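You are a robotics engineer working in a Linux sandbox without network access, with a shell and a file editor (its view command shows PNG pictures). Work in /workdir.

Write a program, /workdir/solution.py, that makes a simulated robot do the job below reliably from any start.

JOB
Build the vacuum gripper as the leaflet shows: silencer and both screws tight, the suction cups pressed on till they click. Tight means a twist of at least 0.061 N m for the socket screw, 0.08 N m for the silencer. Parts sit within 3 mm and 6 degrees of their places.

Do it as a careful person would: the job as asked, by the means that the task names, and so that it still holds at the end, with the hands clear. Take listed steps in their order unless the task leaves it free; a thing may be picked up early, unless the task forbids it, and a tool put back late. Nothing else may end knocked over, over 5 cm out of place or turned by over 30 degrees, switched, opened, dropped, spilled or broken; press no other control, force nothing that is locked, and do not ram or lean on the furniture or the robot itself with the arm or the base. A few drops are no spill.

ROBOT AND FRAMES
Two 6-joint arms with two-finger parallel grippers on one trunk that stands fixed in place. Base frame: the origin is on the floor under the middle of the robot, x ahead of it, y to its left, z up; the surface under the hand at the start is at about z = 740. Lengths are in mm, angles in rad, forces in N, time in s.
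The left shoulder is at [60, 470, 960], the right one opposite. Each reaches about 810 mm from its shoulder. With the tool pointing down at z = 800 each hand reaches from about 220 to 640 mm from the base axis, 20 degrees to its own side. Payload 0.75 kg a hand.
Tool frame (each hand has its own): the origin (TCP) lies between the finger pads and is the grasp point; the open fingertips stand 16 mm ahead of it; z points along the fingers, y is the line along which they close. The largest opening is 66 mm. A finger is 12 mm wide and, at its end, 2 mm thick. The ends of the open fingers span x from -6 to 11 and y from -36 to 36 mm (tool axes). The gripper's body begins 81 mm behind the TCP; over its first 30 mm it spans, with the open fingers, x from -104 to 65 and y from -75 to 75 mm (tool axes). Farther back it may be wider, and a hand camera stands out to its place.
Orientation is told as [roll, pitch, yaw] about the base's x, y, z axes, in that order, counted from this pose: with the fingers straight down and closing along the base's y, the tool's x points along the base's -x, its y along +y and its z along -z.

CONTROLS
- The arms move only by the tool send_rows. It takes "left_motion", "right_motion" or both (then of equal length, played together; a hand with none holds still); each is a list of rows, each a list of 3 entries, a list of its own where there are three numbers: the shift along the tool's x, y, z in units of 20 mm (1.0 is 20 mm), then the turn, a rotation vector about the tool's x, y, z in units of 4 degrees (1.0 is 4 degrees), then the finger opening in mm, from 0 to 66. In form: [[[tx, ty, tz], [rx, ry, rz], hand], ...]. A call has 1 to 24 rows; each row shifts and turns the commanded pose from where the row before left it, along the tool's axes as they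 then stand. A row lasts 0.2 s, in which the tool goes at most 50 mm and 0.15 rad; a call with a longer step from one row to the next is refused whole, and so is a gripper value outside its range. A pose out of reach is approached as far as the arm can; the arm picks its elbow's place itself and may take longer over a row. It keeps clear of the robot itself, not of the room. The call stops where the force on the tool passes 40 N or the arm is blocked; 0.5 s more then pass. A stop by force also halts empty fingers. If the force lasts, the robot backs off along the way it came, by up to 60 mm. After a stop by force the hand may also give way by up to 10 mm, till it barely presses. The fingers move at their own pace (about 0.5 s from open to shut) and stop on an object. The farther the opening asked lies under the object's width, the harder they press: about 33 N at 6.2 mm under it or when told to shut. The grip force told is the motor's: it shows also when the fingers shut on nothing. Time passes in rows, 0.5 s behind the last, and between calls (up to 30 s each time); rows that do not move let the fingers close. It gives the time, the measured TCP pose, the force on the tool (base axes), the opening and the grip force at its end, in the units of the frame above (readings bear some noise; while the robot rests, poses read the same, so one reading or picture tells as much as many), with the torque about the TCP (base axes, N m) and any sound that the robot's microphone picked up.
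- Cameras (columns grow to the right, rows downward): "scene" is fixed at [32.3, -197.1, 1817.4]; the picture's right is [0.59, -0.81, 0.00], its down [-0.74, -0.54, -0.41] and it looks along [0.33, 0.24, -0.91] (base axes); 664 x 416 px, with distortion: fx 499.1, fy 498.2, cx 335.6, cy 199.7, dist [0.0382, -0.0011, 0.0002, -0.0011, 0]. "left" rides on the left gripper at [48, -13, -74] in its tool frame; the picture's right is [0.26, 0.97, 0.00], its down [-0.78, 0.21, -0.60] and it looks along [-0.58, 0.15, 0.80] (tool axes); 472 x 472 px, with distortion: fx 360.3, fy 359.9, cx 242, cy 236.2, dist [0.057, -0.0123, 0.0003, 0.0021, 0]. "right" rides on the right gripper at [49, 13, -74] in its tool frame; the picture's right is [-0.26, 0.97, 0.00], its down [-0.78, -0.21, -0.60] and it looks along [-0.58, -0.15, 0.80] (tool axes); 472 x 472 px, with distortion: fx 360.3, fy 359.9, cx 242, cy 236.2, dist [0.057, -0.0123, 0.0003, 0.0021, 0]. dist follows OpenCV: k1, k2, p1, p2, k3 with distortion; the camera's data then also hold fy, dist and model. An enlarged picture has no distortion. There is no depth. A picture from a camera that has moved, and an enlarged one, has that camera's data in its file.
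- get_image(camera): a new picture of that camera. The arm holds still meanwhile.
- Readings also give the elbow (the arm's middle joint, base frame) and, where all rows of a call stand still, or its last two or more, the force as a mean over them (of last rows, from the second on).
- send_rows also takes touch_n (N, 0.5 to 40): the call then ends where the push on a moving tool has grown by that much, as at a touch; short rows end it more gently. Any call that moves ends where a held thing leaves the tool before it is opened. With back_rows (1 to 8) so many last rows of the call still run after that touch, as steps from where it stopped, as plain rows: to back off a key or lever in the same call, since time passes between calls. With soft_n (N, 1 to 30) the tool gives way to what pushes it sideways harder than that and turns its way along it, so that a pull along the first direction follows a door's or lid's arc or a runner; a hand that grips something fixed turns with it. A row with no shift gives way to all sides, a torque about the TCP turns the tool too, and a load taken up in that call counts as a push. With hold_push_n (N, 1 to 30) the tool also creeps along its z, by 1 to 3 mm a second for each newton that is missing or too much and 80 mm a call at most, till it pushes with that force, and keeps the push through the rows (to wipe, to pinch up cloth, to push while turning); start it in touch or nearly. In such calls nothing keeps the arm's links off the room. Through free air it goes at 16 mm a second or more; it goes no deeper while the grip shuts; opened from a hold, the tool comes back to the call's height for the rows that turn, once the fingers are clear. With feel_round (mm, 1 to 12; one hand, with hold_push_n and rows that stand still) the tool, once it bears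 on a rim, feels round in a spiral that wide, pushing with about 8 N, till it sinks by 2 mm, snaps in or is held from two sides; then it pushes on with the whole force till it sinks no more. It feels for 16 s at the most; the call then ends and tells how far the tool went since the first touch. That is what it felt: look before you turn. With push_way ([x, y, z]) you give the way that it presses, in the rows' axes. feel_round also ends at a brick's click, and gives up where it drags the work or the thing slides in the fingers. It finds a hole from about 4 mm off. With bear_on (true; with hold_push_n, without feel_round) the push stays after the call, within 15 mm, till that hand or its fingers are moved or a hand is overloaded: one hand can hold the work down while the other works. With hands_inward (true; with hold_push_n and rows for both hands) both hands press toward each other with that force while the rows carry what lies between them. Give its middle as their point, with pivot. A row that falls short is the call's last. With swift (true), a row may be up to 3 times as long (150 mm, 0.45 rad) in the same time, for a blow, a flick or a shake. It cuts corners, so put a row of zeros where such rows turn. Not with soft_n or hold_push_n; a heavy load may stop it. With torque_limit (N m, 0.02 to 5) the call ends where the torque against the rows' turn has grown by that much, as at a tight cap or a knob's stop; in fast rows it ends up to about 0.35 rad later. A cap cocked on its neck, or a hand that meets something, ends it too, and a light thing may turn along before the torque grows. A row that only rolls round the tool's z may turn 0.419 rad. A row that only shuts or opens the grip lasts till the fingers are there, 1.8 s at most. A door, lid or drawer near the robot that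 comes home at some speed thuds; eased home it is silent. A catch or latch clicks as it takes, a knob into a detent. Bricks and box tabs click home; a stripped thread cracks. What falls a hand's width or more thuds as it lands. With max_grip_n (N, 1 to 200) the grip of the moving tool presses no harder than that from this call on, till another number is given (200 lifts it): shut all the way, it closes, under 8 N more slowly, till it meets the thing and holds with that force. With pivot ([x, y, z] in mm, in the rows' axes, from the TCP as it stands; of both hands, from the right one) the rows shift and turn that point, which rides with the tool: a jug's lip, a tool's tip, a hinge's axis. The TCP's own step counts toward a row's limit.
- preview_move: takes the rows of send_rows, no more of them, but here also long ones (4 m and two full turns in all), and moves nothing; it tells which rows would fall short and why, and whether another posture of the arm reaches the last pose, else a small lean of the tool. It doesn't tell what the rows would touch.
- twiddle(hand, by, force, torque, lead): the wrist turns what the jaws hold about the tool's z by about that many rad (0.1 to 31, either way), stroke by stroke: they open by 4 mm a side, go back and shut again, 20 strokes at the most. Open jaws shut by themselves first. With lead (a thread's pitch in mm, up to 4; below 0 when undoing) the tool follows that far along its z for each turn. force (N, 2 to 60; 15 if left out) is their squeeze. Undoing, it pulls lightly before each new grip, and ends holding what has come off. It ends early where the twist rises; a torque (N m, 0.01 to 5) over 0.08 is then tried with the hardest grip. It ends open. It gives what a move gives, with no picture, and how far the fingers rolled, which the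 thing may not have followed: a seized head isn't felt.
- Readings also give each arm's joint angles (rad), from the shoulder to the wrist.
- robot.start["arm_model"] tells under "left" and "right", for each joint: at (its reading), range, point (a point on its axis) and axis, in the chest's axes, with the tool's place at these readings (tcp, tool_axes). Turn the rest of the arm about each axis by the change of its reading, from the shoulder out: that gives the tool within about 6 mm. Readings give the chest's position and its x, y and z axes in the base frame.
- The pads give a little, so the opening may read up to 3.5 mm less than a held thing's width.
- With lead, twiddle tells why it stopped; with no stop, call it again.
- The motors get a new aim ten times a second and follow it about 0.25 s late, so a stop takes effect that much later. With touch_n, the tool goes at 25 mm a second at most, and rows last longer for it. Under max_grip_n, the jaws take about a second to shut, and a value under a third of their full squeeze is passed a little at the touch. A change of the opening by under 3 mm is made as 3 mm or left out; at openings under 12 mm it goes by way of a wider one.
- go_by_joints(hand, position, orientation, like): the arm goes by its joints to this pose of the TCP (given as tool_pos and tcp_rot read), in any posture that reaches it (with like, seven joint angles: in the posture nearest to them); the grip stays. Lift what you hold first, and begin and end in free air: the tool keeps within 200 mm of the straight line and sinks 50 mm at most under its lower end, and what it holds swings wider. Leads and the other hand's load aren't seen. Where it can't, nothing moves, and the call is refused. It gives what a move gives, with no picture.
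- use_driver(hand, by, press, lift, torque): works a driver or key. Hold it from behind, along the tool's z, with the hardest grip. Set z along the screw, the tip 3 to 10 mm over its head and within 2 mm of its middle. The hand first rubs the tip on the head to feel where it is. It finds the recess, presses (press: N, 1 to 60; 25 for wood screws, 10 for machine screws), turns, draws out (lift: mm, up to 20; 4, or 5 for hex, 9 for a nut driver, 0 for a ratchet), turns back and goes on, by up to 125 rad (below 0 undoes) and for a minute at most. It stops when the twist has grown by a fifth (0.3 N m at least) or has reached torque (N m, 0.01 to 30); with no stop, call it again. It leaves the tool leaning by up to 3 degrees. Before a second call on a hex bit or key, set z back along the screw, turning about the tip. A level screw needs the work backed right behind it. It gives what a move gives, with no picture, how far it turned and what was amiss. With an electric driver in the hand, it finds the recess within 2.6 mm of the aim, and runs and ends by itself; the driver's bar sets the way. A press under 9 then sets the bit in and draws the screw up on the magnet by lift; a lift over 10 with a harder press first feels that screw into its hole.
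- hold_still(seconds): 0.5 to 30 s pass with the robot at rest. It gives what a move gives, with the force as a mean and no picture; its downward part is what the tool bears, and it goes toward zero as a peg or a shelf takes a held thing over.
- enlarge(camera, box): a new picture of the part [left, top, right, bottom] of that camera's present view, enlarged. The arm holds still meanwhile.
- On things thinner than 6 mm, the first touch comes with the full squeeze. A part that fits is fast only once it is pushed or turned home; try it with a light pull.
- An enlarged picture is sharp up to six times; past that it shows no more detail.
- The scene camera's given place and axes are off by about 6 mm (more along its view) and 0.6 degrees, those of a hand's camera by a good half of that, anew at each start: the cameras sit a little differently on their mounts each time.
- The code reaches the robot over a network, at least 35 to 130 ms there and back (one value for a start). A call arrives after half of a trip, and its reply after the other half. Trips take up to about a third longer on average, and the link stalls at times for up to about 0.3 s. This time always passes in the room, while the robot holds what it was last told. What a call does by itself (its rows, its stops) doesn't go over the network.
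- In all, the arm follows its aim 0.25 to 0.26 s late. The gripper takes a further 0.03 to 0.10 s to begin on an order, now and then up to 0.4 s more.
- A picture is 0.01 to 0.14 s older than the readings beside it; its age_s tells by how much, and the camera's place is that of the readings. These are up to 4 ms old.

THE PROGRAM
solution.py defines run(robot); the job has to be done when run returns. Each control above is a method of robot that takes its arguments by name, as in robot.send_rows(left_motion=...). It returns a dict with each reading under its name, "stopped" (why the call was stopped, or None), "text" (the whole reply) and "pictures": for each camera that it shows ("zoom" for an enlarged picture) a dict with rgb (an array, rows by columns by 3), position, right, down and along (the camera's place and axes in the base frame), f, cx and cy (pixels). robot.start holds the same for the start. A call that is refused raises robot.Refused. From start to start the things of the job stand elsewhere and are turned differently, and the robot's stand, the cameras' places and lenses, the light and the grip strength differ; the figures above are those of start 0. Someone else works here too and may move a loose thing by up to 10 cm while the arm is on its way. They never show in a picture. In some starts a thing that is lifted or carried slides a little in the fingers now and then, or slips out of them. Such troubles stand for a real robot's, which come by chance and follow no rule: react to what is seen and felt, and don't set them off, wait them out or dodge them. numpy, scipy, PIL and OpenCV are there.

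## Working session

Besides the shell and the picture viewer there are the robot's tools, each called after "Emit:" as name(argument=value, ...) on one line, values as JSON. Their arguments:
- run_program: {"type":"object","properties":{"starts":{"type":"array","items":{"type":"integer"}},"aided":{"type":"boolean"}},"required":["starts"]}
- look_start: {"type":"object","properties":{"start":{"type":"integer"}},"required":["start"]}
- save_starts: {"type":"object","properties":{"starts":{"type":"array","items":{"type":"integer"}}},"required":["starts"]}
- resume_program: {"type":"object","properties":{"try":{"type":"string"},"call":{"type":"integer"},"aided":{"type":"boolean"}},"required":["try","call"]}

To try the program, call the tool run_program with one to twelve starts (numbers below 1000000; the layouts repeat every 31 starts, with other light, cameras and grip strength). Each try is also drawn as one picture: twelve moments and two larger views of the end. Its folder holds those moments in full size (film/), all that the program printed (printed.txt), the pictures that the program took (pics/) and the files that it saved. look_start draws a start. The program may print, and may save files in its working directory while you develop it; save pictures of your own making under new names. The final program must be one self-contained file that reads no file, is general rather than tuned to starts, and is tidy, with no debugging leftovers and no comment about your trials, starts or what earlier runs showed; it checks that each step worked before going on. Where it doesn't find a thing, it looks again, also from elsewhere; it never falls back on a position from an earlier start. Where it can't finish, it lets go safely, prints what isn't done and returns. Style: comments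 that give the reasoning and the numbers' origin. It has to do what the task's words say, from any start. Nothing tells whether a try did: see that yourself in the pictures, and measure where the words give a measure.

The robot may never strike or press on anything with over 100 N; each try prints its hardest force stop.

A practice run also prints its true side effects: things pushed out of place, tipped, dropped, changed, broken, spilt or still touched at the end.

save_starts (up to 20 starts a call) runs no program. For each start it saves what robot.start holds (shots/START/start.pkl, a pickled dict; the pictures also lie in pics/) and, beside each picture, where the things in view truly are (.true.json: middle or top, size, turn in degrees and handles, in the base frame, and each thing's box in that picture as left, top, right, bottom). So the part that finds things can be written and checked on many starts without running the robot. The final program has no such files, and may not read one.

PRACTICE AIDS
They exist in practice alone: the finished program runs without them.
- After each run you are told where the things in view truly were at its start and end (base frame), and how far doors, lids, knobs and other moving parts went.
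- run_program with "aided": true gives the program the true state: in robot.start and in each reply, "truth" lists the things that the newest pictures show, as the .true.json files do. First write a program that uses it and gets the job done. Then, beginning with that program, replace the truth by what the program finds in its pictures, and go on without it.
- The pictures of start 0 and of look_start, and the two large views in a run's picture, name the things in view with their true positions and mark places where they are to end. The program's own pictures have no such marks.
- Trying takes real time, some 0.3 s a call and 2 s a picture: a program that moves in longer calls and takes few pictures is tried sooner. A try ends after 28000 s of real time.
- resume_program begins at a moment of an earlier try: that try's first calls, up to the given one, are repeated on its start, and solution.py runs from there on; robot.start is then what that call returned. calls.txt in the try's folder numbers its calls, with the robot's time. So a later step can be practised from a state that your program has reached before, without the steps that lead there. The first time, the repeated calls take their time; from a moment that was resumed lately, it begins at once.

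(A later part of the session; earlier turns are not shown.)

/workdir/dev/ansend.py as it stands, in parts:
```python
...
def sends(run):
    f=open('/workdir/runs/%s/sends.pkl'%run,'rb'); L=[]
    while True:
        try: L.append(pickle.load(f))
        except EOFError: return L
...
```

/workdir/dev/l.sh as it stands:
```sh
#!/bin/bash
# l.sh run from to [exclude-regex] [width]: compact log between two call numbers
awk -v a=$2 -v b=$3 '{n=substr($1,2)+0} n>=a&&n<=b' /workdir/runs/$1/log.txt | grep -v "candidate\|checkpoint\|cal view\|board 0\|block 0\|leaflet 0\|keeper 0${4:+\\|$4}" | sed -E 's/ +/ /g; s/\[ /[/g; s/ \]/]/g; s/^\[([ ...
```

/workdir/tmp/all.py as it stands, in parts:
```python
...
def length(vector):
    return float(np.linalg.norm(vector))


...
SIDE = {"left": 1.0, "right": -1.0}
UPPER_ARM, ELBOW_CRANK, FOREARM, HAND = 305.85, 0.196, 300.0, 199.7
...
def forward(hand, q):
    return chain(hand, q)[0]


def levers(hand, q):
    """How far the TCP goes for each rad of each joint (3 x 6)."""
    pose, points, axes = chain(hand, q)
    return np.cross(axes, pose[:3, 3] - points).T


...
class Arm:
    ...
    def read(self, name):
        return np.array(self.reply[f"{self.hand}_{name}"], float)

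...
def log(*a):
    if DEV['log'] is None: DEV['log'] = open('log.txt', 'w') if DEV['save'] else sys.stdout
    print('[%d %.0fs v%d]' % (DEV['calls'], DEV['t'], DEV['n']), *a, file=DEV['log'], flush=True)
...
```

```bash
cd /workdir && dev/l.sh 027_start4 312 700 | head -90
```

```text
312v71 body [-0.09 -0.63 -0.2] 82 0.94
318v71 tighten right lean 0.34 idle -0.000
326v71 hover [0.26 0.63 2.34]
328v71 took [-0.46 0.01 0.62]
330v72 stroke 0.1 [0.04] w 6.8 [-1.04 -0.47 0.55] [545. -26. 804.] t0 y-16.0
332v73 stroke 0.3 [0.08] w 6.8 [-1.7 -0.91 1.53] [545. -26. 804.] t0 y-67.0
334v74 stroke 0.4 [0.04] w 6.1 [-0.12 -0.78 4.68] [545. -26. 803.] t0 y-133.0
342v74 hover [-0.12 -0.29 4.97]
344v74 took [3.08 4.77 7.18]
346v75 stroke 0.6 [-0.] w 0.0 [3.65 5.29 7.47] [545. -26. 803.] t0 y-154.0
354v75 hover [1.49 1.37 7.42]
356v75 took [2.24 0.92 0.82]
358v76 stroke 0.7 [0.04] w 6.8 [1.97 0.41 0.44] [545. -26. 803.] t0 y172.0
359v76 stroke 0.9 [0.01] w 6.8 [2.93 0.83 0.24] 
362v76 hover [0.25 -0.25 2.9]
364v76 took [-0.72 -1.21 0.68]
365v76 stroke 1.0 [0.07] w 7.0 [-1.45 -0.76 1.86] 
369v76 hover [0.2 -0.17 2.69]
371v76 took [-0.37 -0.49 2.]
372v76 stroke 1.1 [0.08] w 6.8 [0.27 -0.32 0.85] 
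373v76 stroke 1.3 [0.03] w 6.8 [-1.07 -0.67 1.82] 
376v76 hover [0.21 0.18 3.35]
378v76 took [0.41 0.63 0.98]
379v76 stroke 1.4 [0.06] w 7.0 [1.09 0.05 0.39] 
380v76 stroke 1.6 [0.05] w 7.0 [0.21 -0.26 0.58] 
381v76 stroke 1.7 [0.03] w 7.0 [0.12 -0.37 1.08] 
382v76 stroke 1.9 [0.01] w 6.5 [0.83 -0.49 3.66] 
390v76 hover [1.25 -0.24 3.45]
392v76 took [0.22 -0.84 0.57]
393v76 stroke 2.0 [0.09] w 6.8 [-1.08 -0.64 0.27] 
394v76 stroke 2.1 [0.03] w 6.8 [-1.85 -1.15 0.77] 
395v76 stroke 2.3 [0.07] w 6.3 [-2.06 -0.93 2.18] 
403v76 hover [-0.94 -0.94 0.5]
405v76 took [-1.65 -1.59 0.6]
406v76 stroke 2.4 [0.04] w 6.3 [-2.26 -1.17 1.91] 
414v76 hover [-0.7 -0.49 2.93]
416v76 took [-1.52 -2.38 1.24]
417v76 stroke 2.6 [0.05] w 6.1 [-3.21 -1.3 1.82] 
425v76 hover [-0.07 -0.04 3.84]
427v76 took [-1.08 -0.07 0.41]
428v76 stroke 2.7 [0.07] w 6.5 [-1.44 -0.88 1.52] 
429v76 stroke 2.9 [0.06] w 6.3 [-1.06 -0.77 1.94] 
434v76 hover [0.53 -0.18 3.65]
436v76 took [0.78 -0.61 0.5]
437v76 stroke 3.0 [0.06] w 6.8 [0.08 -0.49 0.82] 
438v76 stroke 3.2 [0.02] w 6.1 [1.66 -0.18 3.32] 
440v76 hover [0.23 -0.38 2.67]
442v76 took [0.07 -0.2 0.59]
443v76 stroke 3.3 [0.04] w 6.7 [-0.62 -0.59 0.81] 
444v76 stroke 3.4 [0.03] w 6.1 [0.67 -0.57 2.83] 
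448v76 hover [-0.07 -0.14 3.84]
450v76 took [-0.51 -0.21 0.78]
451v76 stroke 3.6 [0.04] w 6.3 [-0.97 -0.75 1.46] 
452v76 stroke 3.7 [0.02] w 6.1 [0.9 -0.61 2.92] 
455v76 hover [0.26 0.07 3.41]
457v76 took [-0.31 -0.5 0.71]
458v76 stroke 3.9 [0.06] w 6.3 [-0.73 -0.68 1.12] 
459v76 stroke 4.0 [0.05] w 6.1 [-1.3 -0.8 1.6] 
460v76 stroke 4.2 [-0.] w 0.0 [0.97 0.02 5.55] 
463v76 hover [0.16 0.09 4.71]
465v76 took [-0.18 -0.94 1.38]
466v76 stroke 4.3 [0.04] w 6.3 [0.1 -0.49 1.35] 
467v76 stroke 4.4 [0.01] w 6.1 [0.01 -0.72 1.91] 
475v76 hover [-0.55 -0.56 0.34]
477v76 took [-1.58 -1.15 1.08]
478v76 stroke 4.6 [0.] w 0.0 [-0.52 -0.4 4.25] 
486v76 hover [-0.97 0.91 3.63]
488v76 took [-0.01 0.86 2.5]
489v76 stroke 4.7 [-0.06] w 5.9 [2.16 -0.21 3.12] 
494v76 hover [-0.01 -0.1 3.11]
496v76 took [-0.13 -0.42 0.55]
497v76 stroke 4.9 [0.05] w 5.9 [-1.13 -0.81 1.95] 
505v76 hover [-0.77 -0.33 0.43]
507v76 took [-0.37 -0.17 0.43]
508v76 > send_ro r 5 [547.7, -33.9, 836.4] F [5.8, 4.8, 3.2] Tz -0.01 w 0.0 26.0 {'stopped': 'stopped in row 5 (right hand): the held thing left the t
508v76 stroke 5.0 [0.] w 0.0 [1.04 -0.36 4.38] 
516v76 hover [-0.77 -2.14 2.33]
518v76 took [3.08 1.4 8.19]
519v76 stroke 5.2 [-0.] w 0.0 [3.65 2.22 8.5] 
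527v76 hover [0.07 -0.65 3.43]
529v76 took [-0.58 -1.65 0.58]
530v76 > send_ro r 5 [546.3, -35.4, 835.8] F [6.7, 5.9, 0.2] Tz 0.01 w 0.0 25.9 {'stopped': 'stopped in row 5 (right hand): the held thing left the to
530v76 stroke 5.3 [0.] w 0.0 [-0.25 -1.97 3.7] 
538v76 hover [-1.05 -1.38 4.07]
540v76 took [1.32 1.46 5.9]
541v76 stroke 5.4 [-0.] w 0.0 [2.16 2.79 6.29] 
545v76 hover [-0.24 0.11 3.53]
547v76 took [-0.1 0.54 0.51]
548v76 stroke 5.6 [-0.] w 6.3 [0.57 -0.5 0.69] 
549v76 stroke 5.7 [0.01] w 5.9 [0.78 -0.72 1.97] 
```

```bash
cd /workdir && for r in 025_start0 027_start8 027_start11 027_start5; do echo $r; grep -h " hold \|MOVE" runs/$r/log.txt | awk '/MOVE/{k=$5} / hold /{print k,$0}' | sed -E 's/ +/ /g' | cut -c1-170 | head -16; done
```

```text
025_start0
silencer [68 113s v30] hold [-0.34 -0.06 0.41 -0.03 -0.97 -0. ] 42 0.84 [ 395.55 -211.19 837.06] t0.9 [ 395. -212. 836.] t0 y-179.0
stem [219 301s v48] hold [ 0.12 0. 0.15 -0.02 -0.39 -0.01] 28 1.00 [429.56 -46.49 843.77] t1.1 [429. -49. 843.] t1 y-96.0
stem [250 348s v54] hold [ 0.23 -0.15 0.76 -0.32 -0.29 0.04] 70 1.00 [ 429.03 -152.92 851.71] t0.8 [ 428. -154. 851.] t1 y110.0
stem [278 390s v60] hold [-0.08 0.13 -0.21 -0.03 -0.01 -0.03] 27 1.00 [ 361.31 -149.28 843.05] t0.9 [ 360. -151. 844.] t1 y88.0
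stem [305 428s v66] hold [ 0.49 0.1 -1.55 0.52 0.15 -0.15] 89 0.97 [359.52 -45.38 850.49] t0.4 [358. -47. 851.] t1 y-85.0
keeper [330 461s v70] hold [-0.21 -0.11 0.29 -0.08 1.96 -0.21] 86 0.84 [396.43 -99.43 860.33] t2.0 [ 395. -101. 860.] t2 y-90.0
screw [359 505s v76] hold [-0.1 -0.27 0.3 0.33 -0.28 0. ] 28 0.82 [395.52 -75.4 851.57] t0.7 [394. -77. 854.] t1 y-91.0
screw [386 545s v82] hold [-0.3 0.42 0.75 -0.01 -0.93 0. ] 29 0.69 [ 395.81 -121.64 852.61] t0.7 [ 395. -124. 854.] t1 y44.0
suction [1592 1955s v256] hold [-0.76 -0.29 1.17 0.08 0.16 -0.01] 28 0.47 [432.44 -46.55 873.89] t0.6 [431. -48. 875.] t1 y173.0
suction [1618 1990s v262] hold [ 0.26 -0.33 0.05 0.02 -0.61 0.01] 60 0.97 [ 430.52 -149.96 866.87] t0.3 [ 430. -150. 867.] t0 y177.0
suction [1645 2026s v268] hold [-0.62 -0.5 1.64 -0.04 -0.39 0.04] 62 0.71 [ 362.27 -152.04 872.43] t0.9 [ 361. -151. 872.] t1 y6.0
suction [1668 2059s v274] hold [-0.2 -0.27 -0.83 -0.01 -0.2 0. ] 29 0.53 [365.25 -47.07 871.15] t0.1 [363. -48. 873.] t2 y-103.0
027_start8
silencer [68 116s v30] hold [-0. -0.09 0.21 0.05 -0.15 -0.02] 40 0.75 [ 392.34 -112.61 835.87] t0.5 [ 395. -112. 836.] t1 y-6.0
stem [142 234s v40] hold [ 0.43 -0.08 0.93 0.01 -1.71 0. ] 41 1.00 [429.37 53.12 846.78] t1.7 [432. 54. 845.] t0 y169.0
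stem [176 285s v45] hold [-0.49 0.07 -0.61 0.4 -0.17 -0.17] 84 1.00 [424.76 -56.46 852.3 ] t0.9 [426. -56. 852.] t1 y102.0
stem [205 325s v50] hold [ 0.26 0.04 -0.15 0.29 -0.08 -0.08] 77 0.96 [361.46 -52.55 851.47] t0.4 [363. -52. 852.] t0 y133.0
stem [230 360s v55] hold [ 0.21 0.16 -0.64 -0.26 -0.14 -0. ] 42 0.81 [361.54 52.05 846.43] t0.4 [363. 53. 847.] t0 y155.0
keeper [292 436s v59] hold [ 0.32 0.02 0.01 0.06 -0.23 0.04] 91 0.93 [395.87 -2.66 862.75] t0.5 [398. -2. 863.] t1 y-90.0
screw [317 482s v64] hold [-0.26 -0.29 -0.03 0.11 -0.52 -0.03] 25 0.78 [393.45 25.51 850.32] t0.4 [396. 26. 850.] t3 y43.0
screw [344 520s v69] hold [ 0.11 -0.15 -0.1 0.09 0.19 0. ] 14 0.88 [390.91 -22.89 853.3 ] t0.3 [394. -22. 853.] t1 y-136.0
suction [619 929s v85] hold [-0.24 0.25 -0.57 -0. 0.93 0. ] 30 0.52 [427.13 49.03 877.46] t0.7 [428. 50. 878.] t1 y-141.0
suction [649 971s v90] hold [-1.41 0.04 0.5 -0. 0.68 -0. ] 22 0.40 [428.36 -55.92 872.68] t0.7 [431. -55. 873.] t4 y177.0
suction [680 1014s v95] hold [-0.72 -0.16 -1.17 0.05 0.84 -0. ] 63 1.00 [359.09 -52.26 870.18] t1.1 [362. -52. 870.] t2 y56.0
suction [700 1042s v100] hold [-0.78 -0.35 0.84 0.11 0.24 -0.06] 32 0.47 [357.36 55.18 872.34] t0.1 [359. 55. 873.] t2 y143.0
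027_start11
silencer [71 113s v30] hold [ 0.38 -0.09 0.22 0.03 -0.05 0. ] 37 0.76 [ 395.18 -210.98 831.74] t0.1 [ 394. -212. 832.] t0 y121.0
stem [142 223s v40] hold [-0.28 0.13 0.26 -0.03 -0.41 -0.01] 30 1.00 [429.82 -45.86 846.62] t0.5 [430. -48. 847.] t0 y-149.0
stem [172 271s v45] hold [-0.06 0.27 -0.11 0.01 -0.26 0.01] 27 0.75 [ 433.95 -148.6 839.19] t1.5 [ 433. -151. 840.] t1 y81.0
stem [238 353s v50] hold [-0.2 0.27 -0.02 0.12 -0.11 -0.03] 84 0.98 [362.77 -49.75 850.05] t0.5 [362. -50. 850.] t0 y-156.0
stem [264 393s v55] hold [0.06 0.2 0.16 0.02 0.18 0.02] 28 1.00 [ 356.46 -151.53 847.67] t0.3 [ 356. -153. 848.] t0 y-126.0
keeper [291 429s v59] hold [ 0.19 0.13 0.11 -0. -0.9 -0.13] 89 0.88 [ 396.47 -101.86 861.2 ] t0.3 [ 397. -103. 863.] t1 y-90.0
screw [322 477s v64] hold [-0.35 0.3 0.33 -0.12 -0.1 0. ] 27 0.79 [396.23 -74.46 850.91] t0.5 [395. -76. 851.] t1 y-89.0
screw [350 517s v69] hold [-0.62 -0.27 -0.07 0.38 0.28 -0.06] 18 0.47 [ 394.27 -123.17 849.05] t1.0 [ 393. -124. 848.] t2 y46.0
suction [520 798s v84] hold [ 0.2 -0.27 -0.5 -0.03 0.07 -0. ] 60 0.87 [ 432.03 -152.4 868.8 ] t0.6 [ 431. -153. 870.] t2 y-60.0
suction [759 1090s v86] hold [-0.16 -0.44 0.01 -0.03 0.15 -0. ] 7 0.11 [ 312.02 -493.31 780.63] t0.3 [ 311. -493. 811.] t79 y-94.0
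suction [838 1204s v116] hold [ 0.02 -0.16 -0.65 -0.06 -0.91 -0. ] 61 1.00 [362.24 -47.98 869.23] t0.4 [362. -49. 870.] t2 y90.0
suction [860 1233s v121] hold [-0.35 -0.08 -0.42 -0.07 -1.08 -0. ] 60 1.00 [ 359.82 -152.39 869.68] t0.6 [ 358. -153. 870.] t2 y-141.0
027_start5
silencer [69 109s v30] hold [ 0.22 -0.08 -1.06 -0.04 0.66 0.01] 59 0.95 [438.32 34.73 835.14] t1.1 [442. 37. 835.] t0 y92.0
stem [225 306s v40] hold [ 0.48 0.3 0.68 0.08 -0.57 -0.01] 72 0.92 [475.58 96.47 847.17] t0.3 [479. 99. 848.] t0 y-79.0
stem [257 346s v45] hold [-0.06 0.23 0.3 0.57 -1.1 0.01] 44 0.79 [406.39 200. 847.74] t0.8 [410. 202. 847.] t1 y-114.0
stem [283 380s v50] hold [ 0.24 0.3 -0.09 -0.24 -1.09 -0.01] 48 0.83 [406.71 98.14 842.8 ] t0.7 [410. 100. 843.] t1 y144.0
stem [311 417s v55] hold [-0.12 0.23 1.52 -0.06 0.31 0.14] 111 0.76 [477.07 198.57 845.83] t1.6 [481. 201. 845.] t1 y1.0
keeper [338 453s v59] hold [ 0.18 0.19 -0.22 -0.06 -0.13 0.05] 104 0.95 [442.59 146.99 859.28] t0.5 [447. 150. 860.] t0 y-90.0
screw [361 491s v64] hold [-0.58 0.3 0.32 -0.21 -0.92 0.17] 42 0.59 [442.08 171.21 855.82] t0.8 [446. 173. 855.] t1 y34.0
screw [389 533s v69] hold [0. 0. 0. 0. 0. 0.] 0 0.00 [440.77 123.32 851.31] t0.4 [444. 127. 851.] t0 y0.0
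suction [1808 2234s v156] hold [ 1.61 0.29 1.39 -0.02 -0.36 0.01] 16 0.24 [473.2 93.7 874.18] t0.9 [477. 96. 878.] t36 y14.0
suction [2032 2507s v158] hold [-0.97 0.1 -0.42 0.03 -0.14 -0. ] 5 0.09 [372.23 224.09 781.27] t0.3 [363. 234. 798.] t152 y78.0
suction [2113 2624s v188] hold [-0.55 0.13 -0.62 -0.06 -0.15 0.01] 34 0.59 [473.45 93.47 873.07] t0.3 [476. 97. 875.] t4 y26.0
suction [2147 2668s v193] hold [-1.38 0.14 -0.74 -0. 0.53 0.01] 40 0.52 [405.06 97.14 874.68] t0.4 [408. 98. 875.] t2 y-176.0
suction [2179 2712s v198] hold [-1.38 0.2 1.4 0.08 -1.2 0. ] 61 1.00 [474.08 200.85 868.96] t0.8 [477. 203. 870.] t2 y-150.0
```

```bash
cd /workdir && python3 - <<'E'
import cv2,numpy as np
L=[('025_start0',256),('025_start0',262),('027_start8',85),('027_start8',90),('027_start5',156),('027_start5',188),('027_start11',84),('027_start11',86),('027_start5',69),('027_start11',69)]
ims=[cv2.resize(cv2.imread('runs/%s/o%03d.jpg'%l),None,fx=.65,fy=.65,interpolation=cv2.INTER_AREA) for l in L]
cv2.imwrite('tmp/m.png',np.vstack([np.hstack(ims[:5]),np.hstack(ims[5:])]))
E
```

```text
(no output)
```

View /workdir/tmp/m.png

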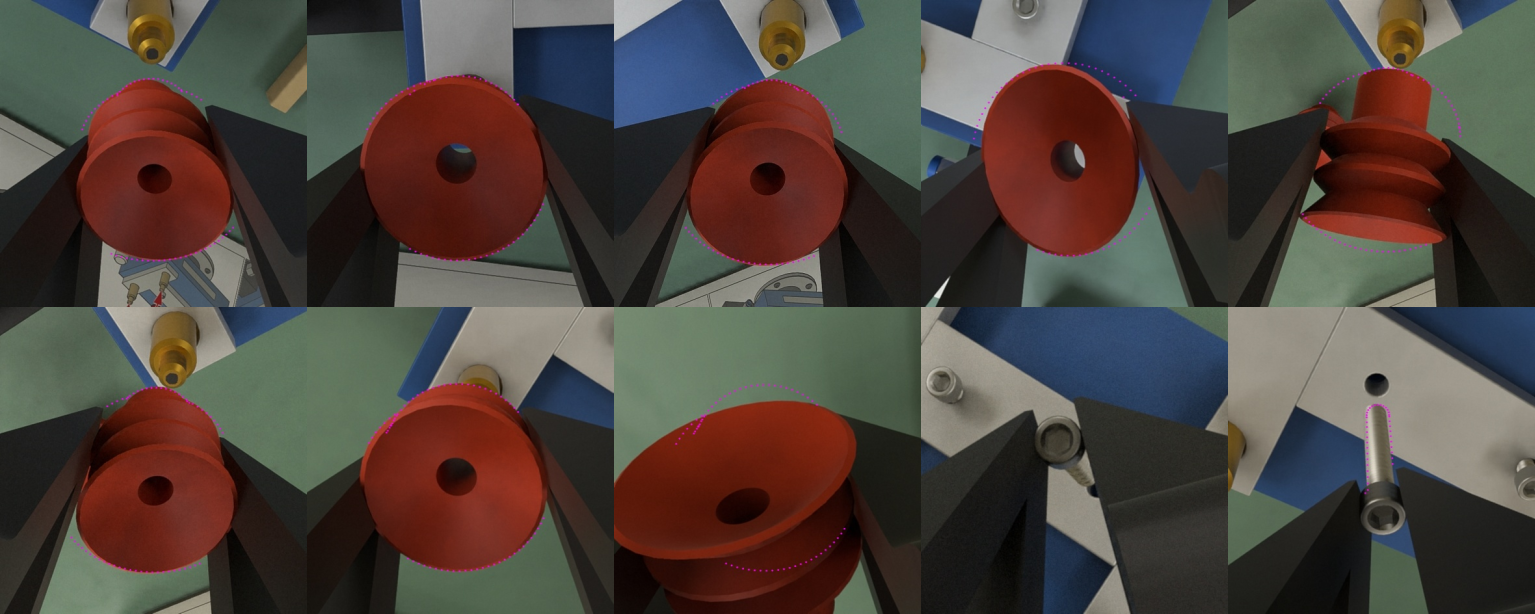

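```bash
cd /workdir && python3 - <<'E'
import pickle
L=[('025_start0',256),('025_start0',262),('025_start0',268),('025_start0',274),('027_start8',85),('027_start8',90),('027_start8',95),('027_start8',100),('027_start5',156),('027_start5',188),('027_start5',193),('027_start5',198),('027_start11',84),('027_start11',86),('027_start11',116)]
import numpy as np
for l in L:
    d=pickle.load(open('runs/%s/v%03d.pkl'%l,'rb')); p=d['held'][1]; print(l,d['opening'],'tilt %.0f'%np.degrees(np.arctan2(-p[0,2],-p[2,2])))
E
dev/l.sh 027_start8 619 720 'sight\|at grasp\|width\|body\|hold' 110 | head -70
```

```text
('025_start0', 256) 23.4 tilt 8
('025_start0', 262) 26.4 tilt -16
('025_start0', 268) 25.8 tilt 72
('025_start0', 274) 23.2 tilt -8
('027_start8', 85) 23.3 tilt 7
('027_start8', 90) 22.9 tilt -24
('027_start8', 95) 27.4 tilt -1
('027_start8', 100) 23.3 tilt 24
('027_start5', 156) 23.6 tilt 8
('027_start5', 188) 23.6 tilt 8
('027_start5', 193) 23.6 tilt 39
('027_start5', 198) 26.8 tilt -0
('027_start11', 84) 26.5 tilt -9
('027_start11', 86) 21.8 tilt -9
('027_start11', 116) 26.2 tilt -0
626v85 hover [1.08 -2.39 5.4]
627v85 sink 3 [-0.77 2.24 -4.08] [4.1 -4.3 4.2] 27.8
628v85 sink 3 [-0.32 2.07 -8.39] [2.5 -2.4 8.6] 27.8
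629v85 sink 3 [-0.21 1.98 -8.59] [2.3 -3.1 11.6] 27.8
630v85 sink 10 [-0.22 2.09 -8.7] [0.2 -1.1 14.1] 27.8
631v85 > send_ro l 3 [430.2, 45.7, 853.1] F [6.4, -5.9, 22.8] Tz 0.0 w 27.8 32.8 {'heard': 'snap'}
631v85 sink 17 [-0.31 2.09 -9.4] [6.4 -5.9 22.8] 27.8
635v86 MOVE suction cup right [434. -111. 754.] -> [427. -53. 844.] w 30 cost 1.8 pick 24/544 [0.4 1.3 1.] put
656v90 hover [-0.92 -0.54 3.86]
657v90 sink 3 [-0.55 0.05 -4.32] [-0.2 0.1 3.8] 27.8
658v90 sink 3 [-0.45 0.55 -6.32] [3.6 1.2 10.] 27.8
659v90 sink 3 [-0.56 0.77 -6.62] [3.5 2.4 10.1] 27.8
660v90 sink 10 [-0.48 0.59 -7.03] [2.5 0.5 15.4] 27.8
661v90 > send_ro r 3 [431.7, -55.7, 849.4] F [6.2, 5.5, 18.6] Tz 0.05 w 27.8 32.9 {'heard': 'snap'}
661v90 sink 17 [-0.39 0.19 -7.82] [6.2 5.5 18.6] 27.8
665v91 MOVE suction cup right [407. -399. 754.] -> [359. -53. 844.] w 30 cost 0.3 pick 0/358 [0. 0.6 0.] put 0
682v95 hover [0.04 -0.37 3.04]
683v95 sink 3 [0.5 0.3 -1.97] [0.8 2.9 12.4] 27.8
684v95 sink 3 [-0.8 -0.1 -6.66] [2.3 3.9 5.4] 27.8
685v95 sink 3 [-0.5 0.2 -7.88] [2.2 3.2 15.8] 27.8
686v95 > send_ro r 3 [360.9, -45.7, 853.1] F [1.0, 2.4, 14.1] Tz 0.0 w 28.1 32.7 {'heard': 'snap'}
686v95 sink 3 [-0.4 0.1 -8.38] [1. 2.4 14.1] 28.1
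690v96 MOVE suction cup right [490. -74. 754.] -> [358. 51. 844.] w 30 cost 0.8 pick 24/547 [0.5 1. -1.4] put 
707v100 hover [1.27 1.07 4.48]
708v100 sink 3 [-0.21 -0.9 -1.32] [-1.3 -0.1 6.] 27.8
709v100 sink 3 [-0.41 -0.89 -2.02] [-0.7 1.9 8.9] 27.8
710v100 sink 10 [-1.22 -1.29 -7.23] [3.4 7.4 13.] 27.8
711v100 sink 10 [-1.22 -1.19 -7.43] [0.2 2.9 15.2] 27.8
712v100 > send_ro r 3 [359.9, 54.9, 855.9] F [1.9, 5.0, 19.5] Tz 0.03 w 27.8 33.6 {'heard': 'snap'}
712v100 sink 17 [-1.33 -1.29 -8.13] [1.9 5. 19.5] 27.8
717v101 END
```

```bash
cd /workdir && cat dev/ansend.py; python3 dev/ansend.py 027_start8 617-627; python3 dev/ansend.py 027_start8 698-708;  python3 dev/ansend.py 027_start11 518-530
```

```text
import sys,pickle,numpy as np
exec(open('/workdir/src/10_base.py').read())
np.set_printoptions(precision=1,suppress=True,linewidth=170)
def sends(run):
    f=open('/workdir/runs/%s/sends.pkl'%run,'rb'); L=[]
    while True:
        try: L.append(pickle.load(f))
        except EOFError: return L
if __name__=='__main__':
    L=sends(sys.argv[1]); prev={}
    R=[tuple(map(int,r.split('-'))) for r in sys.argv[2:]]
    for n,h,aim,q,way,F,T,w in L:
        if h in prev and any(a<=n<=b for a,b in R):
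            pa,pq=prev[h]
            print(n,h[0],'way',''.join('-0+'[int(v)+1] for v in way),'daim',(aim-pa)[[0,1,2,4]]*1000,'dq',(q-pq)[[0,1,2,4]]*1000,'lead',(aim-q)[[0,1,2,4]]*1000,'p',forward(h,q)[:3,3],'F',F)
        prev[h]=aim,q
617 l way -+++-+ daim [-335.6  -28.7 -112.7  162.2] dq [-333.6  -72.9 -144.   178.7] lead [ -4.3   3.7  22.2 -24.7] p [430.   43.5 887.8] F [ 1.4 -2.3  1.8]
620 l way -++--+ daim [ -0.2   5.1  55.8 -77. ] dq [ -0.6   1.9  72.7 -82.2] lead [ -3.9   6.9   5.2 -19.6] p [428.7  47.  865.9] F [ 1.1 -1.2  1.9]
621 l way -+++-+ daim [-0.  -2.4  4.8 -5.2] dq [ -1.4   0.1  12.6 -20.5] lead [-2.5  4.3 -2.6 -4.3] p [428.8  46.5 862.4] F [ 1.9 -2.6  1.6]
622 l way ++--++ daim [  6.    2.3 -18.6  11.2] dq [  3.5   0.4 -14.4  21.5] lead [ -0.    6.3  -6.8 -14.6] p [428.2  46.2 866.2] F [-0.9  2.   0.8]
623 l way -+-+-+ daim [-6.   0.1 -0.2 -5.9] dq [-7.7 -0.  -9.9 -0.9] lead [  1.7   6.4   2.9 -19.7] p [432.1  45.8 869.3] F [-5.5  6.1  0.4]
624 l way ++--++ daim [ 6.   3.5 -6.9 13.5] dq [ 7.3  0.  -0.4  2.6] lead [ 0.4  9.9 -3.6 -8.7] p [429.6  44.1 869.4] F [-2.1  2.1 -0.2]
625 l way -+-+++ daim [-6.   0.2 -0.4  0.5] dq [-3.7  2.7 -1.4 11.2] lead [ -1.9   7.4  -2.6 -19.5] p [429.9  47.1 868. ] F [-6.2  6.6 -1.4]
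626 l way ++-+-+ daim [ 6.   0.7 -1.4 -4.5] dq [  2.2   2.   -2.  -13.5] lead [  1.9   6.2  -2.  -10.4] p [430.6  43.7 867.9] F [-0.9  1.9  1.9]
627 l way 0++0-0 daim [ -1.9  13.3  27.2 -26.4] dq [ -0.9   6.5  20.5 -21.2] lead [  0.9  13.    4.7 -15.6] p [429.8  45.9 858.4] F [ 4.1 -4.3  4.2]
698 r way +++--+ daim [ 453.8 -162.9  144.7 -217.5] dq [ 457.6 -207.3  130.7 -214.5] lead [ -1.9  -2.6  20.1 -18.7] p [356.7  58.  885.5] F [1.  1.4 2.9]
701 r way -++--- daim [ -8.4  27.4  15.5 -43.4] dq [ -8.7  10.4  43.5 -53.1] lead [-1.5 14.3 -7.9 -9. ] p [359.8  52.3 867.7] F [1.1 1.2 2.9]
702 r way ++++-- daim [  6.   -7.7  17.9 -22.5] dq [ 1.3  4.5 -0.  -3.4] lead [  3.1   2.2  10.  -28. ] p [358.8  53.1 865.3] F [-1.6 -3.1  0.6]
703 r way ++-+++ daim [  0.    7.6 -31.7  28.4] dq [ -0.1   8.1 -26.4  15. ] lead [  3.2   1.7   4.7 -14.5] p [360.9  56.6 868.8] F [-2.7 -7.1 -0.9]
704 r way ++-++- daim [ 0.   3.7 -8.7 10.7] dq [ 0.3  0.2  0.  -0. ] lead [ 2.9  5.3 -4.  -3.8] p [360.7  56.7 868.7] F [-0.7 -0.3  1.4]
705 r way ++-+++ daim [ 0. -0.  0. -0.] dq [-0.   0.4 -0.  -0.1] lead [ 2.9  4.9 -4.  -3.7] p [360.7  56.7 868.5] F [-1.6 -2.  -0.2]
706 r way ++-+++ daim [-0.  0. -0.  0.] dq [ 0.2  0.4 -0.6  1. ] lead [ 2.6  4.5 -3.4 -4.7] p [360.6  56.7 868.4] F [-1.3 -2.5  0.7]
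707 r way -+-+++ daim [-6.   0.2 -0.6  0.7] dq [-1.8 -0.5  0.4  0.4] lead [-1.6  5.2 -4.4 -4.4] p [361.2  56.2 868.5] F [-1.7 -3.5 -0.4]
708 r way 0++--+ daim [  1.6  15.3  26.7 -27.4] dq [ -0.5   5.1  10.8 -14.9] lead [  0.5  15.4  11.5 -16.9] p [361.   55.3 862.7] F [-1.3 -0.1  6. ]
518 r way ++++-+ daim [  798.6   534.7 -1160.4   662.8] dq [  786.8   523.  -1182.    666.5] lead [  8.7  -9.6  16.8 -17.8] p [ 434.3 -150.7  879.9] F [1.2 1.8 2.1]
521 r way +++--+ daim [  1.7  22.2  25.9 -49.5] dq [  8.9  16.5  22.9 -41.9] lead [  1.5  -3.9  19.8 -25.4] p [ 432.9 -148.5  864.5] F [2.1 0.9 1.7]
522 r way -+-++- daim [ -6.    8.3 -28.   21.2] dq [-2.7  0.1  1.8 -3.3] lead [ -1.8   4.3 -10.   -0.8] p [ 433.  -148.4  863.9] F [-2.7 -1.2 -0.3]
523 r way ++--+- daim [ 6.   0.1 -0.1  0.2] dq [ 4.   0.2  0.6 11.4] lead [  0.2   4.1 -10.8 -12.1] p [ 430.7 -149.5  864. ] F [-3.  -2.8 -0.2]
524 r way -+-++- daim [-6.   0.2 -0.4  0.5] dq [-5.   0.  -0.5  1.5] lead [ -0.8   4.4 -10.7 -13.1] p [ 431.3 -150.4  864.2] F [-4.6 -2.3 -0.8]
525 r way ++---- daim [ 6.  0. -0. -6.] dq [ 3.9  0.3 -0.8 -3.8] lead [  1.3   4.1  -9.9 -15.3] p [ 431.4 -149.1  864.1] F [0.2 0.4 1.6]
526 r way -+-++- daim [-6.   0.3 -0.5  6.5] dq [-1.5  0.5  0.3  8.9] lead [ -3.2   3.9 -10.7 -17.7] p [ 430.3 -150.7  864.1] F [-4.8 -4.9 -1.5]
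527 r way -+-+-+ daim [-0.   0.5 -1.  -5. ] dq [-1.3 -0.4 -0.7 -2.3] lead [ -1.9   4.8 -11.  -20.4] p [ 430.7 -150.1  864.4] F [-2.7 -2.3  1.1]
528 r way 0++0-0 daim [  1.9  10.5  29.9 -10. ] dq [ -0.6  -2.6  14.3 -16.9] lead [  0.6  18.    4.6 -13.4] p [ 430.5 -150.7  861.5] F [ 5.2  5.2 14.5]
529 r way 0++0-0 daim [ 0.   1.1  1.1 -2.3] dq [-0.  -1.3  2.3 -2. ] lead [  0.6  20.4   3.5 -13.7] p [ 430.4 -150.8  861.5] F [ 0.   0.1 12.3]
530 r way 0++0-0 daim [ 0.  13.   7.7 -3. ] dq [ 0.7 -0.4  2.2 -1.6] lead [ -0.1  33.8   9.  -15. ] p [ 430.3 -151.1  861.1] F [-0.5 -0.4 17.7]
```

```bash
cd /workdir && python3 - <<'E'
import sys; sys.argv=['x']
exec(open('dev/ansend.py').read().split("if __name__")[0])
for run,a,b in (('027_start8',614,716),('027_start11',514,545),('027_start11',830,875),('025_start0',1586,1680)):
    print(run,' '.join('%d:%.1f'%(n,w) for n,h,aim,q,way,F,T,w in sends(run) if a<=n<=b and w<35))
E
python3 dev/ansend.py 027_start8 140-149 203-211; grep -o "^.*squash.*$" runs/027_start8/*.txt | head -3; tail -5 runs/027_start8/calls.txt | cut -c1-300
```

```text
027_start8 615:23.3 616:23.3 617:23.3 620:27.8 621:27.8 622:27.8 623:27.8 624:27.8 625:27.8 626:27.8 627:27.8 628:27.8 629:27.8 630:27.8 631:27.8 632:27.8 645:23.3 646:22.9 647:22.9 650:27.4 651:27.8 652:27.8 653:27.8 654:27.8 655:27.8 656:27.8 657:27.8 658:27.8 659:27.8 660:27.8 661:27.8 662:27.8 676:23.3 677:23.3 678:27.4 681:27.8 682:27.8 683:27.8 684:27.8 685:27.8 686:28.1 687:28.1 696:23.3 697:23.3 698:23.3 701:27.8 702:27.8 703:27.8 704:27.8 705:27.8 706:27.8 707:27.8 708:27.8 709:27.8 710:27.8 711:27.8 712:27.8 713:27.8
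027_start11 516:23.5 517:23.5 518:26.5 521:28.0 522:28.0 523:28.0 524:28.0 525:28.0 526:28.0 527:28.0 528:28.0 529:28.0 530:28.0 531:27.8 532:27.8 533:27.8 534:28.0 535:27.8 536:27.5 537:27.5 538:27.5 539:27.5 540:27.5 541:27.5 542:27.5 543:27.5 544:27.8 545:27.8
027_start11 834:23.5 835:23.5 836:26.2 839:28.0 840:28.0 841:28.0 842:28.0 843:28.0 844:28.0 845:27.8 856:23.8 857:23.8 858:26.5 861:28.0 862:28.0 863:28.0 864:28.0 865:28.0 866:28.0 867:28.0 868:28.0 869:28.0 870:28.0 871:28.0
025_start0 1588:23.4 1589:23.4 1590:23.4 1593:27.7 1594:27.9 1595:27.9 1596:27.9 1597:27.9 1598:27.9 1599:27.9 1600:27.9 1601:27.9 1602:27.9 1603:27.9 1614:23.2 1615:23.2 1616:26.4 1619:27.7 1620:27.7 1621:27.7 1622:27.7 1623:27.7 1624:27.7 1625:27.7 1626:27.7 1627:27.7 1628:27.7 1641:23.8 1642:23.8 1643:25.8 1646:28.3 1647:28.3 1648:28.3 1649:28.3 1650:28.5 1651:28.3 1664:23.2 1665:23.2 1666:23.2 1669:27.6 1670:27.6 1671:27.6 1672:27.6 1673:27.6 1674:27.7 1675:27.6
140 l way -+++-- daim [-219.6  486.9 -944.5  363.4] dq [-220.2  455.6 -960.7  373.7] lead [  5.5  -2.2  14.8 -21. ] p [432.7  55.2 857.9] F [ 1.4 -2.   1.9]
143 l way -+++-- daim [-13.1   8.7  48.3 -66.1] dq [ -2.1   7.4  44.4 -64.6] lead [ -5.6  -0.8  18.6 -22.5] p [430.4  53.3 841.7] F [ 0.8 -2.   1.8]
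144 l way -++++- daim [ 0.   4.4 -8.6 14.9] dq [-2.7 -0.5  8.6 -0.3] lead [-2.8  4.1  1.4 -7.3] p [429.2  55.3 839.5] F [ 1.6 -3.   2.1]
145 l way -+--++ daim [ -0.2  -0.2 -13.4  -0.5] dq [-0.8  0.7 -5.3 -0.8] lead [-2.2  3.1 -6.7 -7.1] p [430.7  54.5 840.7] F [-6.3  6.  -1.1]
146 l way ++--++ daim [ 6.   0.7 -1.4  1.4] dq [ 3.7  0.5 -3.7  0.2] lead [ 0.1  3.3 -4.4 -5.9] p [430.1  52.7 841.5] F [-1.6  1.4  0.5]
147 l way -+-++- daim [-6.   0.5 -0.9  1. ] dq [-4.  -0.9 -1.8  0.6] lead [-1.9  4.7 -3.6 -5.5] p [431.6  53.3 842.6] F [-5.9  6.9 -0.2]
148 l way ++--++ daim [ 6.2  0.1 -0.4  0.4] dq [ 2.3  2.2 -9.3  8.7] lead [  2.    2.6   5.3 -13.8] p [431.8  52.7 843.9] F [-5.4  6.2 -0.7]
149 l way -+-+++ daim [-6.   4.7 -9.3  9.5] dq [-1.7  0.6 -1.   1.4] lead [-2.2  6.7 -3.  -5.7] p [432.2  53.1 843.9] F [-3.9  2.9  0.9]
203 l way +++--+ daim [ 377.    63.  -157.8  133.6] dq [ 376.2   13.5 -175.8  142.6] lead [  4.8   4.   14.9 -18.2] p [361.9 -59.2 866.1] F [ 0.9 -2.1  1.2]
206 l way ++++-+ daim [  1.2  24.5  18.6 -41.3] dq [  3.2  24.2  24.6 -44. ] lead [  2.7   4.3   8.9 -15.5] p [359.1 -60.  845.3] F [ 0.9 -2.3  1.6]
207 l way +++-+- daim [-0.  -0.5  1.1  4.9] dq [ 0.1  4.1 -0.2  5.3] lead [  2.6  -0.3  10.2 -15.9] p [358.7 -58.6 842.6] F [-0.5 -1.   1.5]
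208 l way -+-+++ daim [ -6.    3.9 -22.1   8.4] dq [ -3.    0.6 -13.2  11.2] lead [ -0.3   3.    1.4 -18.8] p [361.  -58.9 846.2] F [-4.   4.8  0.9]
209 l way ++-+-- daim [ 6.   2.5 -5.4 -0.5] dq [ 3.5  2.7 -2.4 -0.6] lead [  2.2   2.8  -1.6 -18.6] p [359.1 -60.5 845.4] F [-3.8  8.6  0.3]
210 l way -+--+- daim [-6.   1.1 -2.4  8.5] dq [-2.  -0.1 -0.3 -2.2] lead [-1.8  4.  -3.7 -8. ] p [360.7 -60.2 845.7] F [-2.9  4.8  1. ]
211 l way ++-+++ daim [ 6.   0.1 -0.3  0.3] dq [ 3.9  0.7 -0.9  5.7] lead [  0.3   3.5  -3.1 -13.4] p [358.5 -60.4 845.3] F [-1.   3.5  0. ]
713 1057.4 s send_rows
714 1059.0 s send_rows
715 1061.1 s send_rows
716 1061.2 s enlarge
717 1065.4 s send_rows
```

```bash
cd /workdir && cat > tmp/t3.py <<'E'
import sys,re; sys.argv=['x']
exec(open('dev/ansend.py').read().split("if __name__")[0])
def lead(q,way):
    o=UPPER_ARM*np.sin(q[1]+ELBOW_CRANK)
    return (np.array([0,-.07*o,3,0,-15,0])+np.array([3,13.5+.032*o,7,2,3,3])*way)/1000
ALL=[]
for s in (1,2,4,5,7,8,11,14,15,21,24,27):
    run='027_start%d'%s; S={x[0]:x for x in sends(run)}; R={}
    txt=open('runs/%s/log.txt'%run).read().splitlines(); ing=False; last=0
    for l in txt:
        m=re.match(r'\[(\d+) \d+s v\d+\] +(\w+)',l)
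        if not m: continue
        n=int(m[1]); w=m[2]
        if w=='tighten': ing=True
        if w=='MOVE': ing=False
        if w in('hover','at') and not ing:
            seq=[k for k in range(last+1,n+1) if k in S]
            for k in seq[1:]:
                if k-1 not in S: continue
                _,h,aim,q,way,*_=S[k]; _,h1,aim1,q1,way1,*_=S[k-1]
                k2=max(j for j in S if j<k-1 and S[j][1]==h); q2=S[k2][3]
                a1=np.where(abs(q1-q2)>2e-3,q1+lead(q1,way1),aim1)
                step=forward(h,aim)[:3,3]-forward(h,a1)[:3,3]
                res=aim-q-lead(q,way); asked=aim-lead(q,way)-q1
                ALL.append((s,h,length(step),res*way*1000,way!=way1,asked*1000,(q-q1)*1000,levers(h,q)@res,abs(q1-q2)*1000))
        last=n
print(len(ALL))
for s in sorted({a[0] for a in ALL}):
  for h in SIDE:
    L=[a for a in ALL if a[0]==s and a[1]==h and abs(a[5]).max()<25]
    if len(L)>12: print(s,h[0],len(L),' '.join('%5.1f(%2d)'%(np.median(v) if v else 0,len(v)) for j in range(6) for v in [[a[3][j] for a in L if a[4][j]]]))
L=[a for a in ALL if abs(a[5]).max()<25]
for j in range(6):
    for rev in (0,1):
        for big in (0,1):
            v=np.array([a[3][j] for a in L if a[4][j]==rev and abs(a[5][j])>.3 and (a[8].max()>25)==big]); print(j,'rev',rev,'afterbig',big,len(v),np.percentile(v,[16,50,84]))
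for lo,hi in ((0,.5),(.5,1),(1,2),(2,3),(3,5),(5,8),(8,15),(15,50)):
    v=np.array([a[7] for a in L if lo<a[2]<=hi]); print(lo,hi,len(v),np.sqrt((v**2).mean(0)) if len(v) else '')
E
python3 tmp/t3.py
```

```text
675
4 l 14   0.6( 7)   0.0( 0) -10.0( 2)  -1.6( 7)  -1.2( 3)   1.6( 7)
4 r 35  -0.8(20)   0.0( 0)   1.4( 5)  -1.0(15)   0.4(14)  -2.9(23)
5 l 130  -1.3(81)   0.0( 0)  -7.0(25)  -1.1(65)  -0.4(47)  -1.9(70)
5 r 27  -1.3(23)   0.0( 0)   5.2( 3)   0.6(16)  -1.8( 7)  -2.7(20)
8 l 70  -1.1(52)   0.0( 0)   0.3(10)   0.1(35)   0.9(28)  -0.2(32)
8 r 40  -0.3(22)   0.0( 0)  -4.3( 7)  -0.4(11)   1.2(14)  -2.0(21)
11 l 55  -0.4(26)   0.0( 0)  -3.4( 5)   0.1(21)  -0.5(28)  -0.5(25)
11 r 106  -1.0(69)   0.0( 0)  -2.7(20)  -0.7(48)  -0.3(37)   0.3(51)
15 l 46  -0.2(23)   0.0( 0)  -1.1( 5)  -2.8(26)  -1.6(10)  -0.4(25)
21 l 19  -0.8(12)   0.0( 0)   2.1( 1)   0.7( 8)   1.6( 4)  -1.6( 9)
27 r 13  -0.7(10)   0.0( 0)  -1.4( 3)   2.5( 6)   2.3( 4)   3.2( 6)
0 rev 0 afterbig 0 95 [-0.9  0.4  1.1]
0 rev 0 afterbig 1 29 [-1.   0.2  1. ]
0 rev 1 afterbig 0 276 [-2.7 -0.8  0.6]
0 rev 1 afterbig 1 116 [-3.1 -1.2  0.4]
1 rev 0 afterbig 0 214 [-1.4  0.6  1.9]
1 rev 0 afterbig 1 94 [-3.4 -1.   1.2]Traceback (most recent call last):
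  File "/workdir/tmp/t3.py", line 36, in <module>
    v=np.array([a[3][j] for a in L if a[4][j]==rev and abs(a[5][j])>.3 and (a[8].max()>25)==big]); print(j,'rev',rev,'afterbig',big,len(v),np.percentile(v,[16,50,84]))
                                                                                                                                           ~~~~~~~~~~~~~^^^^^^^^^^^^^^
    return _quantile_unchecked(
        a, q, axis, out, overwrite_input, method, keepdims, weights)
    return _ureduce(a,
                    func=_quantile_ureduce_func,
    ...<5 lines>...
                    overwrite_input=overwrite_input,
                    method=method)
    r = func(a, **kwargs)
    result = _quantile(arr,
                       quantiles=q,
    ...<2 lines>...
                       out=out,
                       weights=wgt)
    slices_having_nans = np.isnan(arr[-1, ...])
                                  ~~~^^^^^^^^^
IndexError: index -1 is out of bounds for axis 0 with size 0
```

```bash
cd /workdir && sed -i 's/np.percentile(v,\[16,50,84\]))/np.percentile(v,[16,50,84]) if len(v) else 0)/' tmp/t3.py && python3 tmp/t3.py | tail -26
```

```text
1 rev 1 afterbig 0 0 0
1 rev 1 afterbig 1 0 0
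2 rev 0 afterbig 0 152 [-3.6  0.7  3.7]
2 rev 0 afterbig 1 44 [-5.3 -1.4  3.2]
2 rev 1 afterbig 0 70 [-10.2  -2.8   2.2]
2 rev 1 afterbig 1 21 [-7.6 -4.   3.1]
3 rev 0 afterbig 0 205 [-3.6  0.4  2.4]
3 rev 0 afterbig 1 82 [-3.6  0.6  3.9]
3 rev 1 afterbig 0 213 [-4.5  0.   2.3]
3 rev 1 afterbig 1 77 [-5.5 -1.9  1.3]
4 rev 0 afterbig 0 292 [-3.8  1.6  4.9]
4 rev 0 afterbig 1 88 [-6.2  0.3  4.6]
4 rev 1 afterbig 0 148 [-5.3  0.5  4.1]
4 rev 1 afterbig 1 73 [-6.3 -0.4  3.4]
5 rev 0 afterbig 0 182 [-4.3  0.7  2.6]
5 rev 0 afterbig 1 77 [-4.  -0.4  2.5]
5 rev 1 afterbig 0 248 [-5.7 -0.5  2.6]
5 rev 1 afterbig 1 80 [-6.7 -2.2  2.7]
0 0.5 45 [0.8 0.7 1.1]
0.5 1 32 [1.2 0.7 1. ]
1 2 67 [0.8 0.7 1.1]
2 3 64 [0.9 0.8 1.3]
3 5 214 [1.  1.  1.3]
5 8 142 [1.1 1.1 1.4]
8 15 53 [1.5 1.3 1.6]
15 50 0 
```

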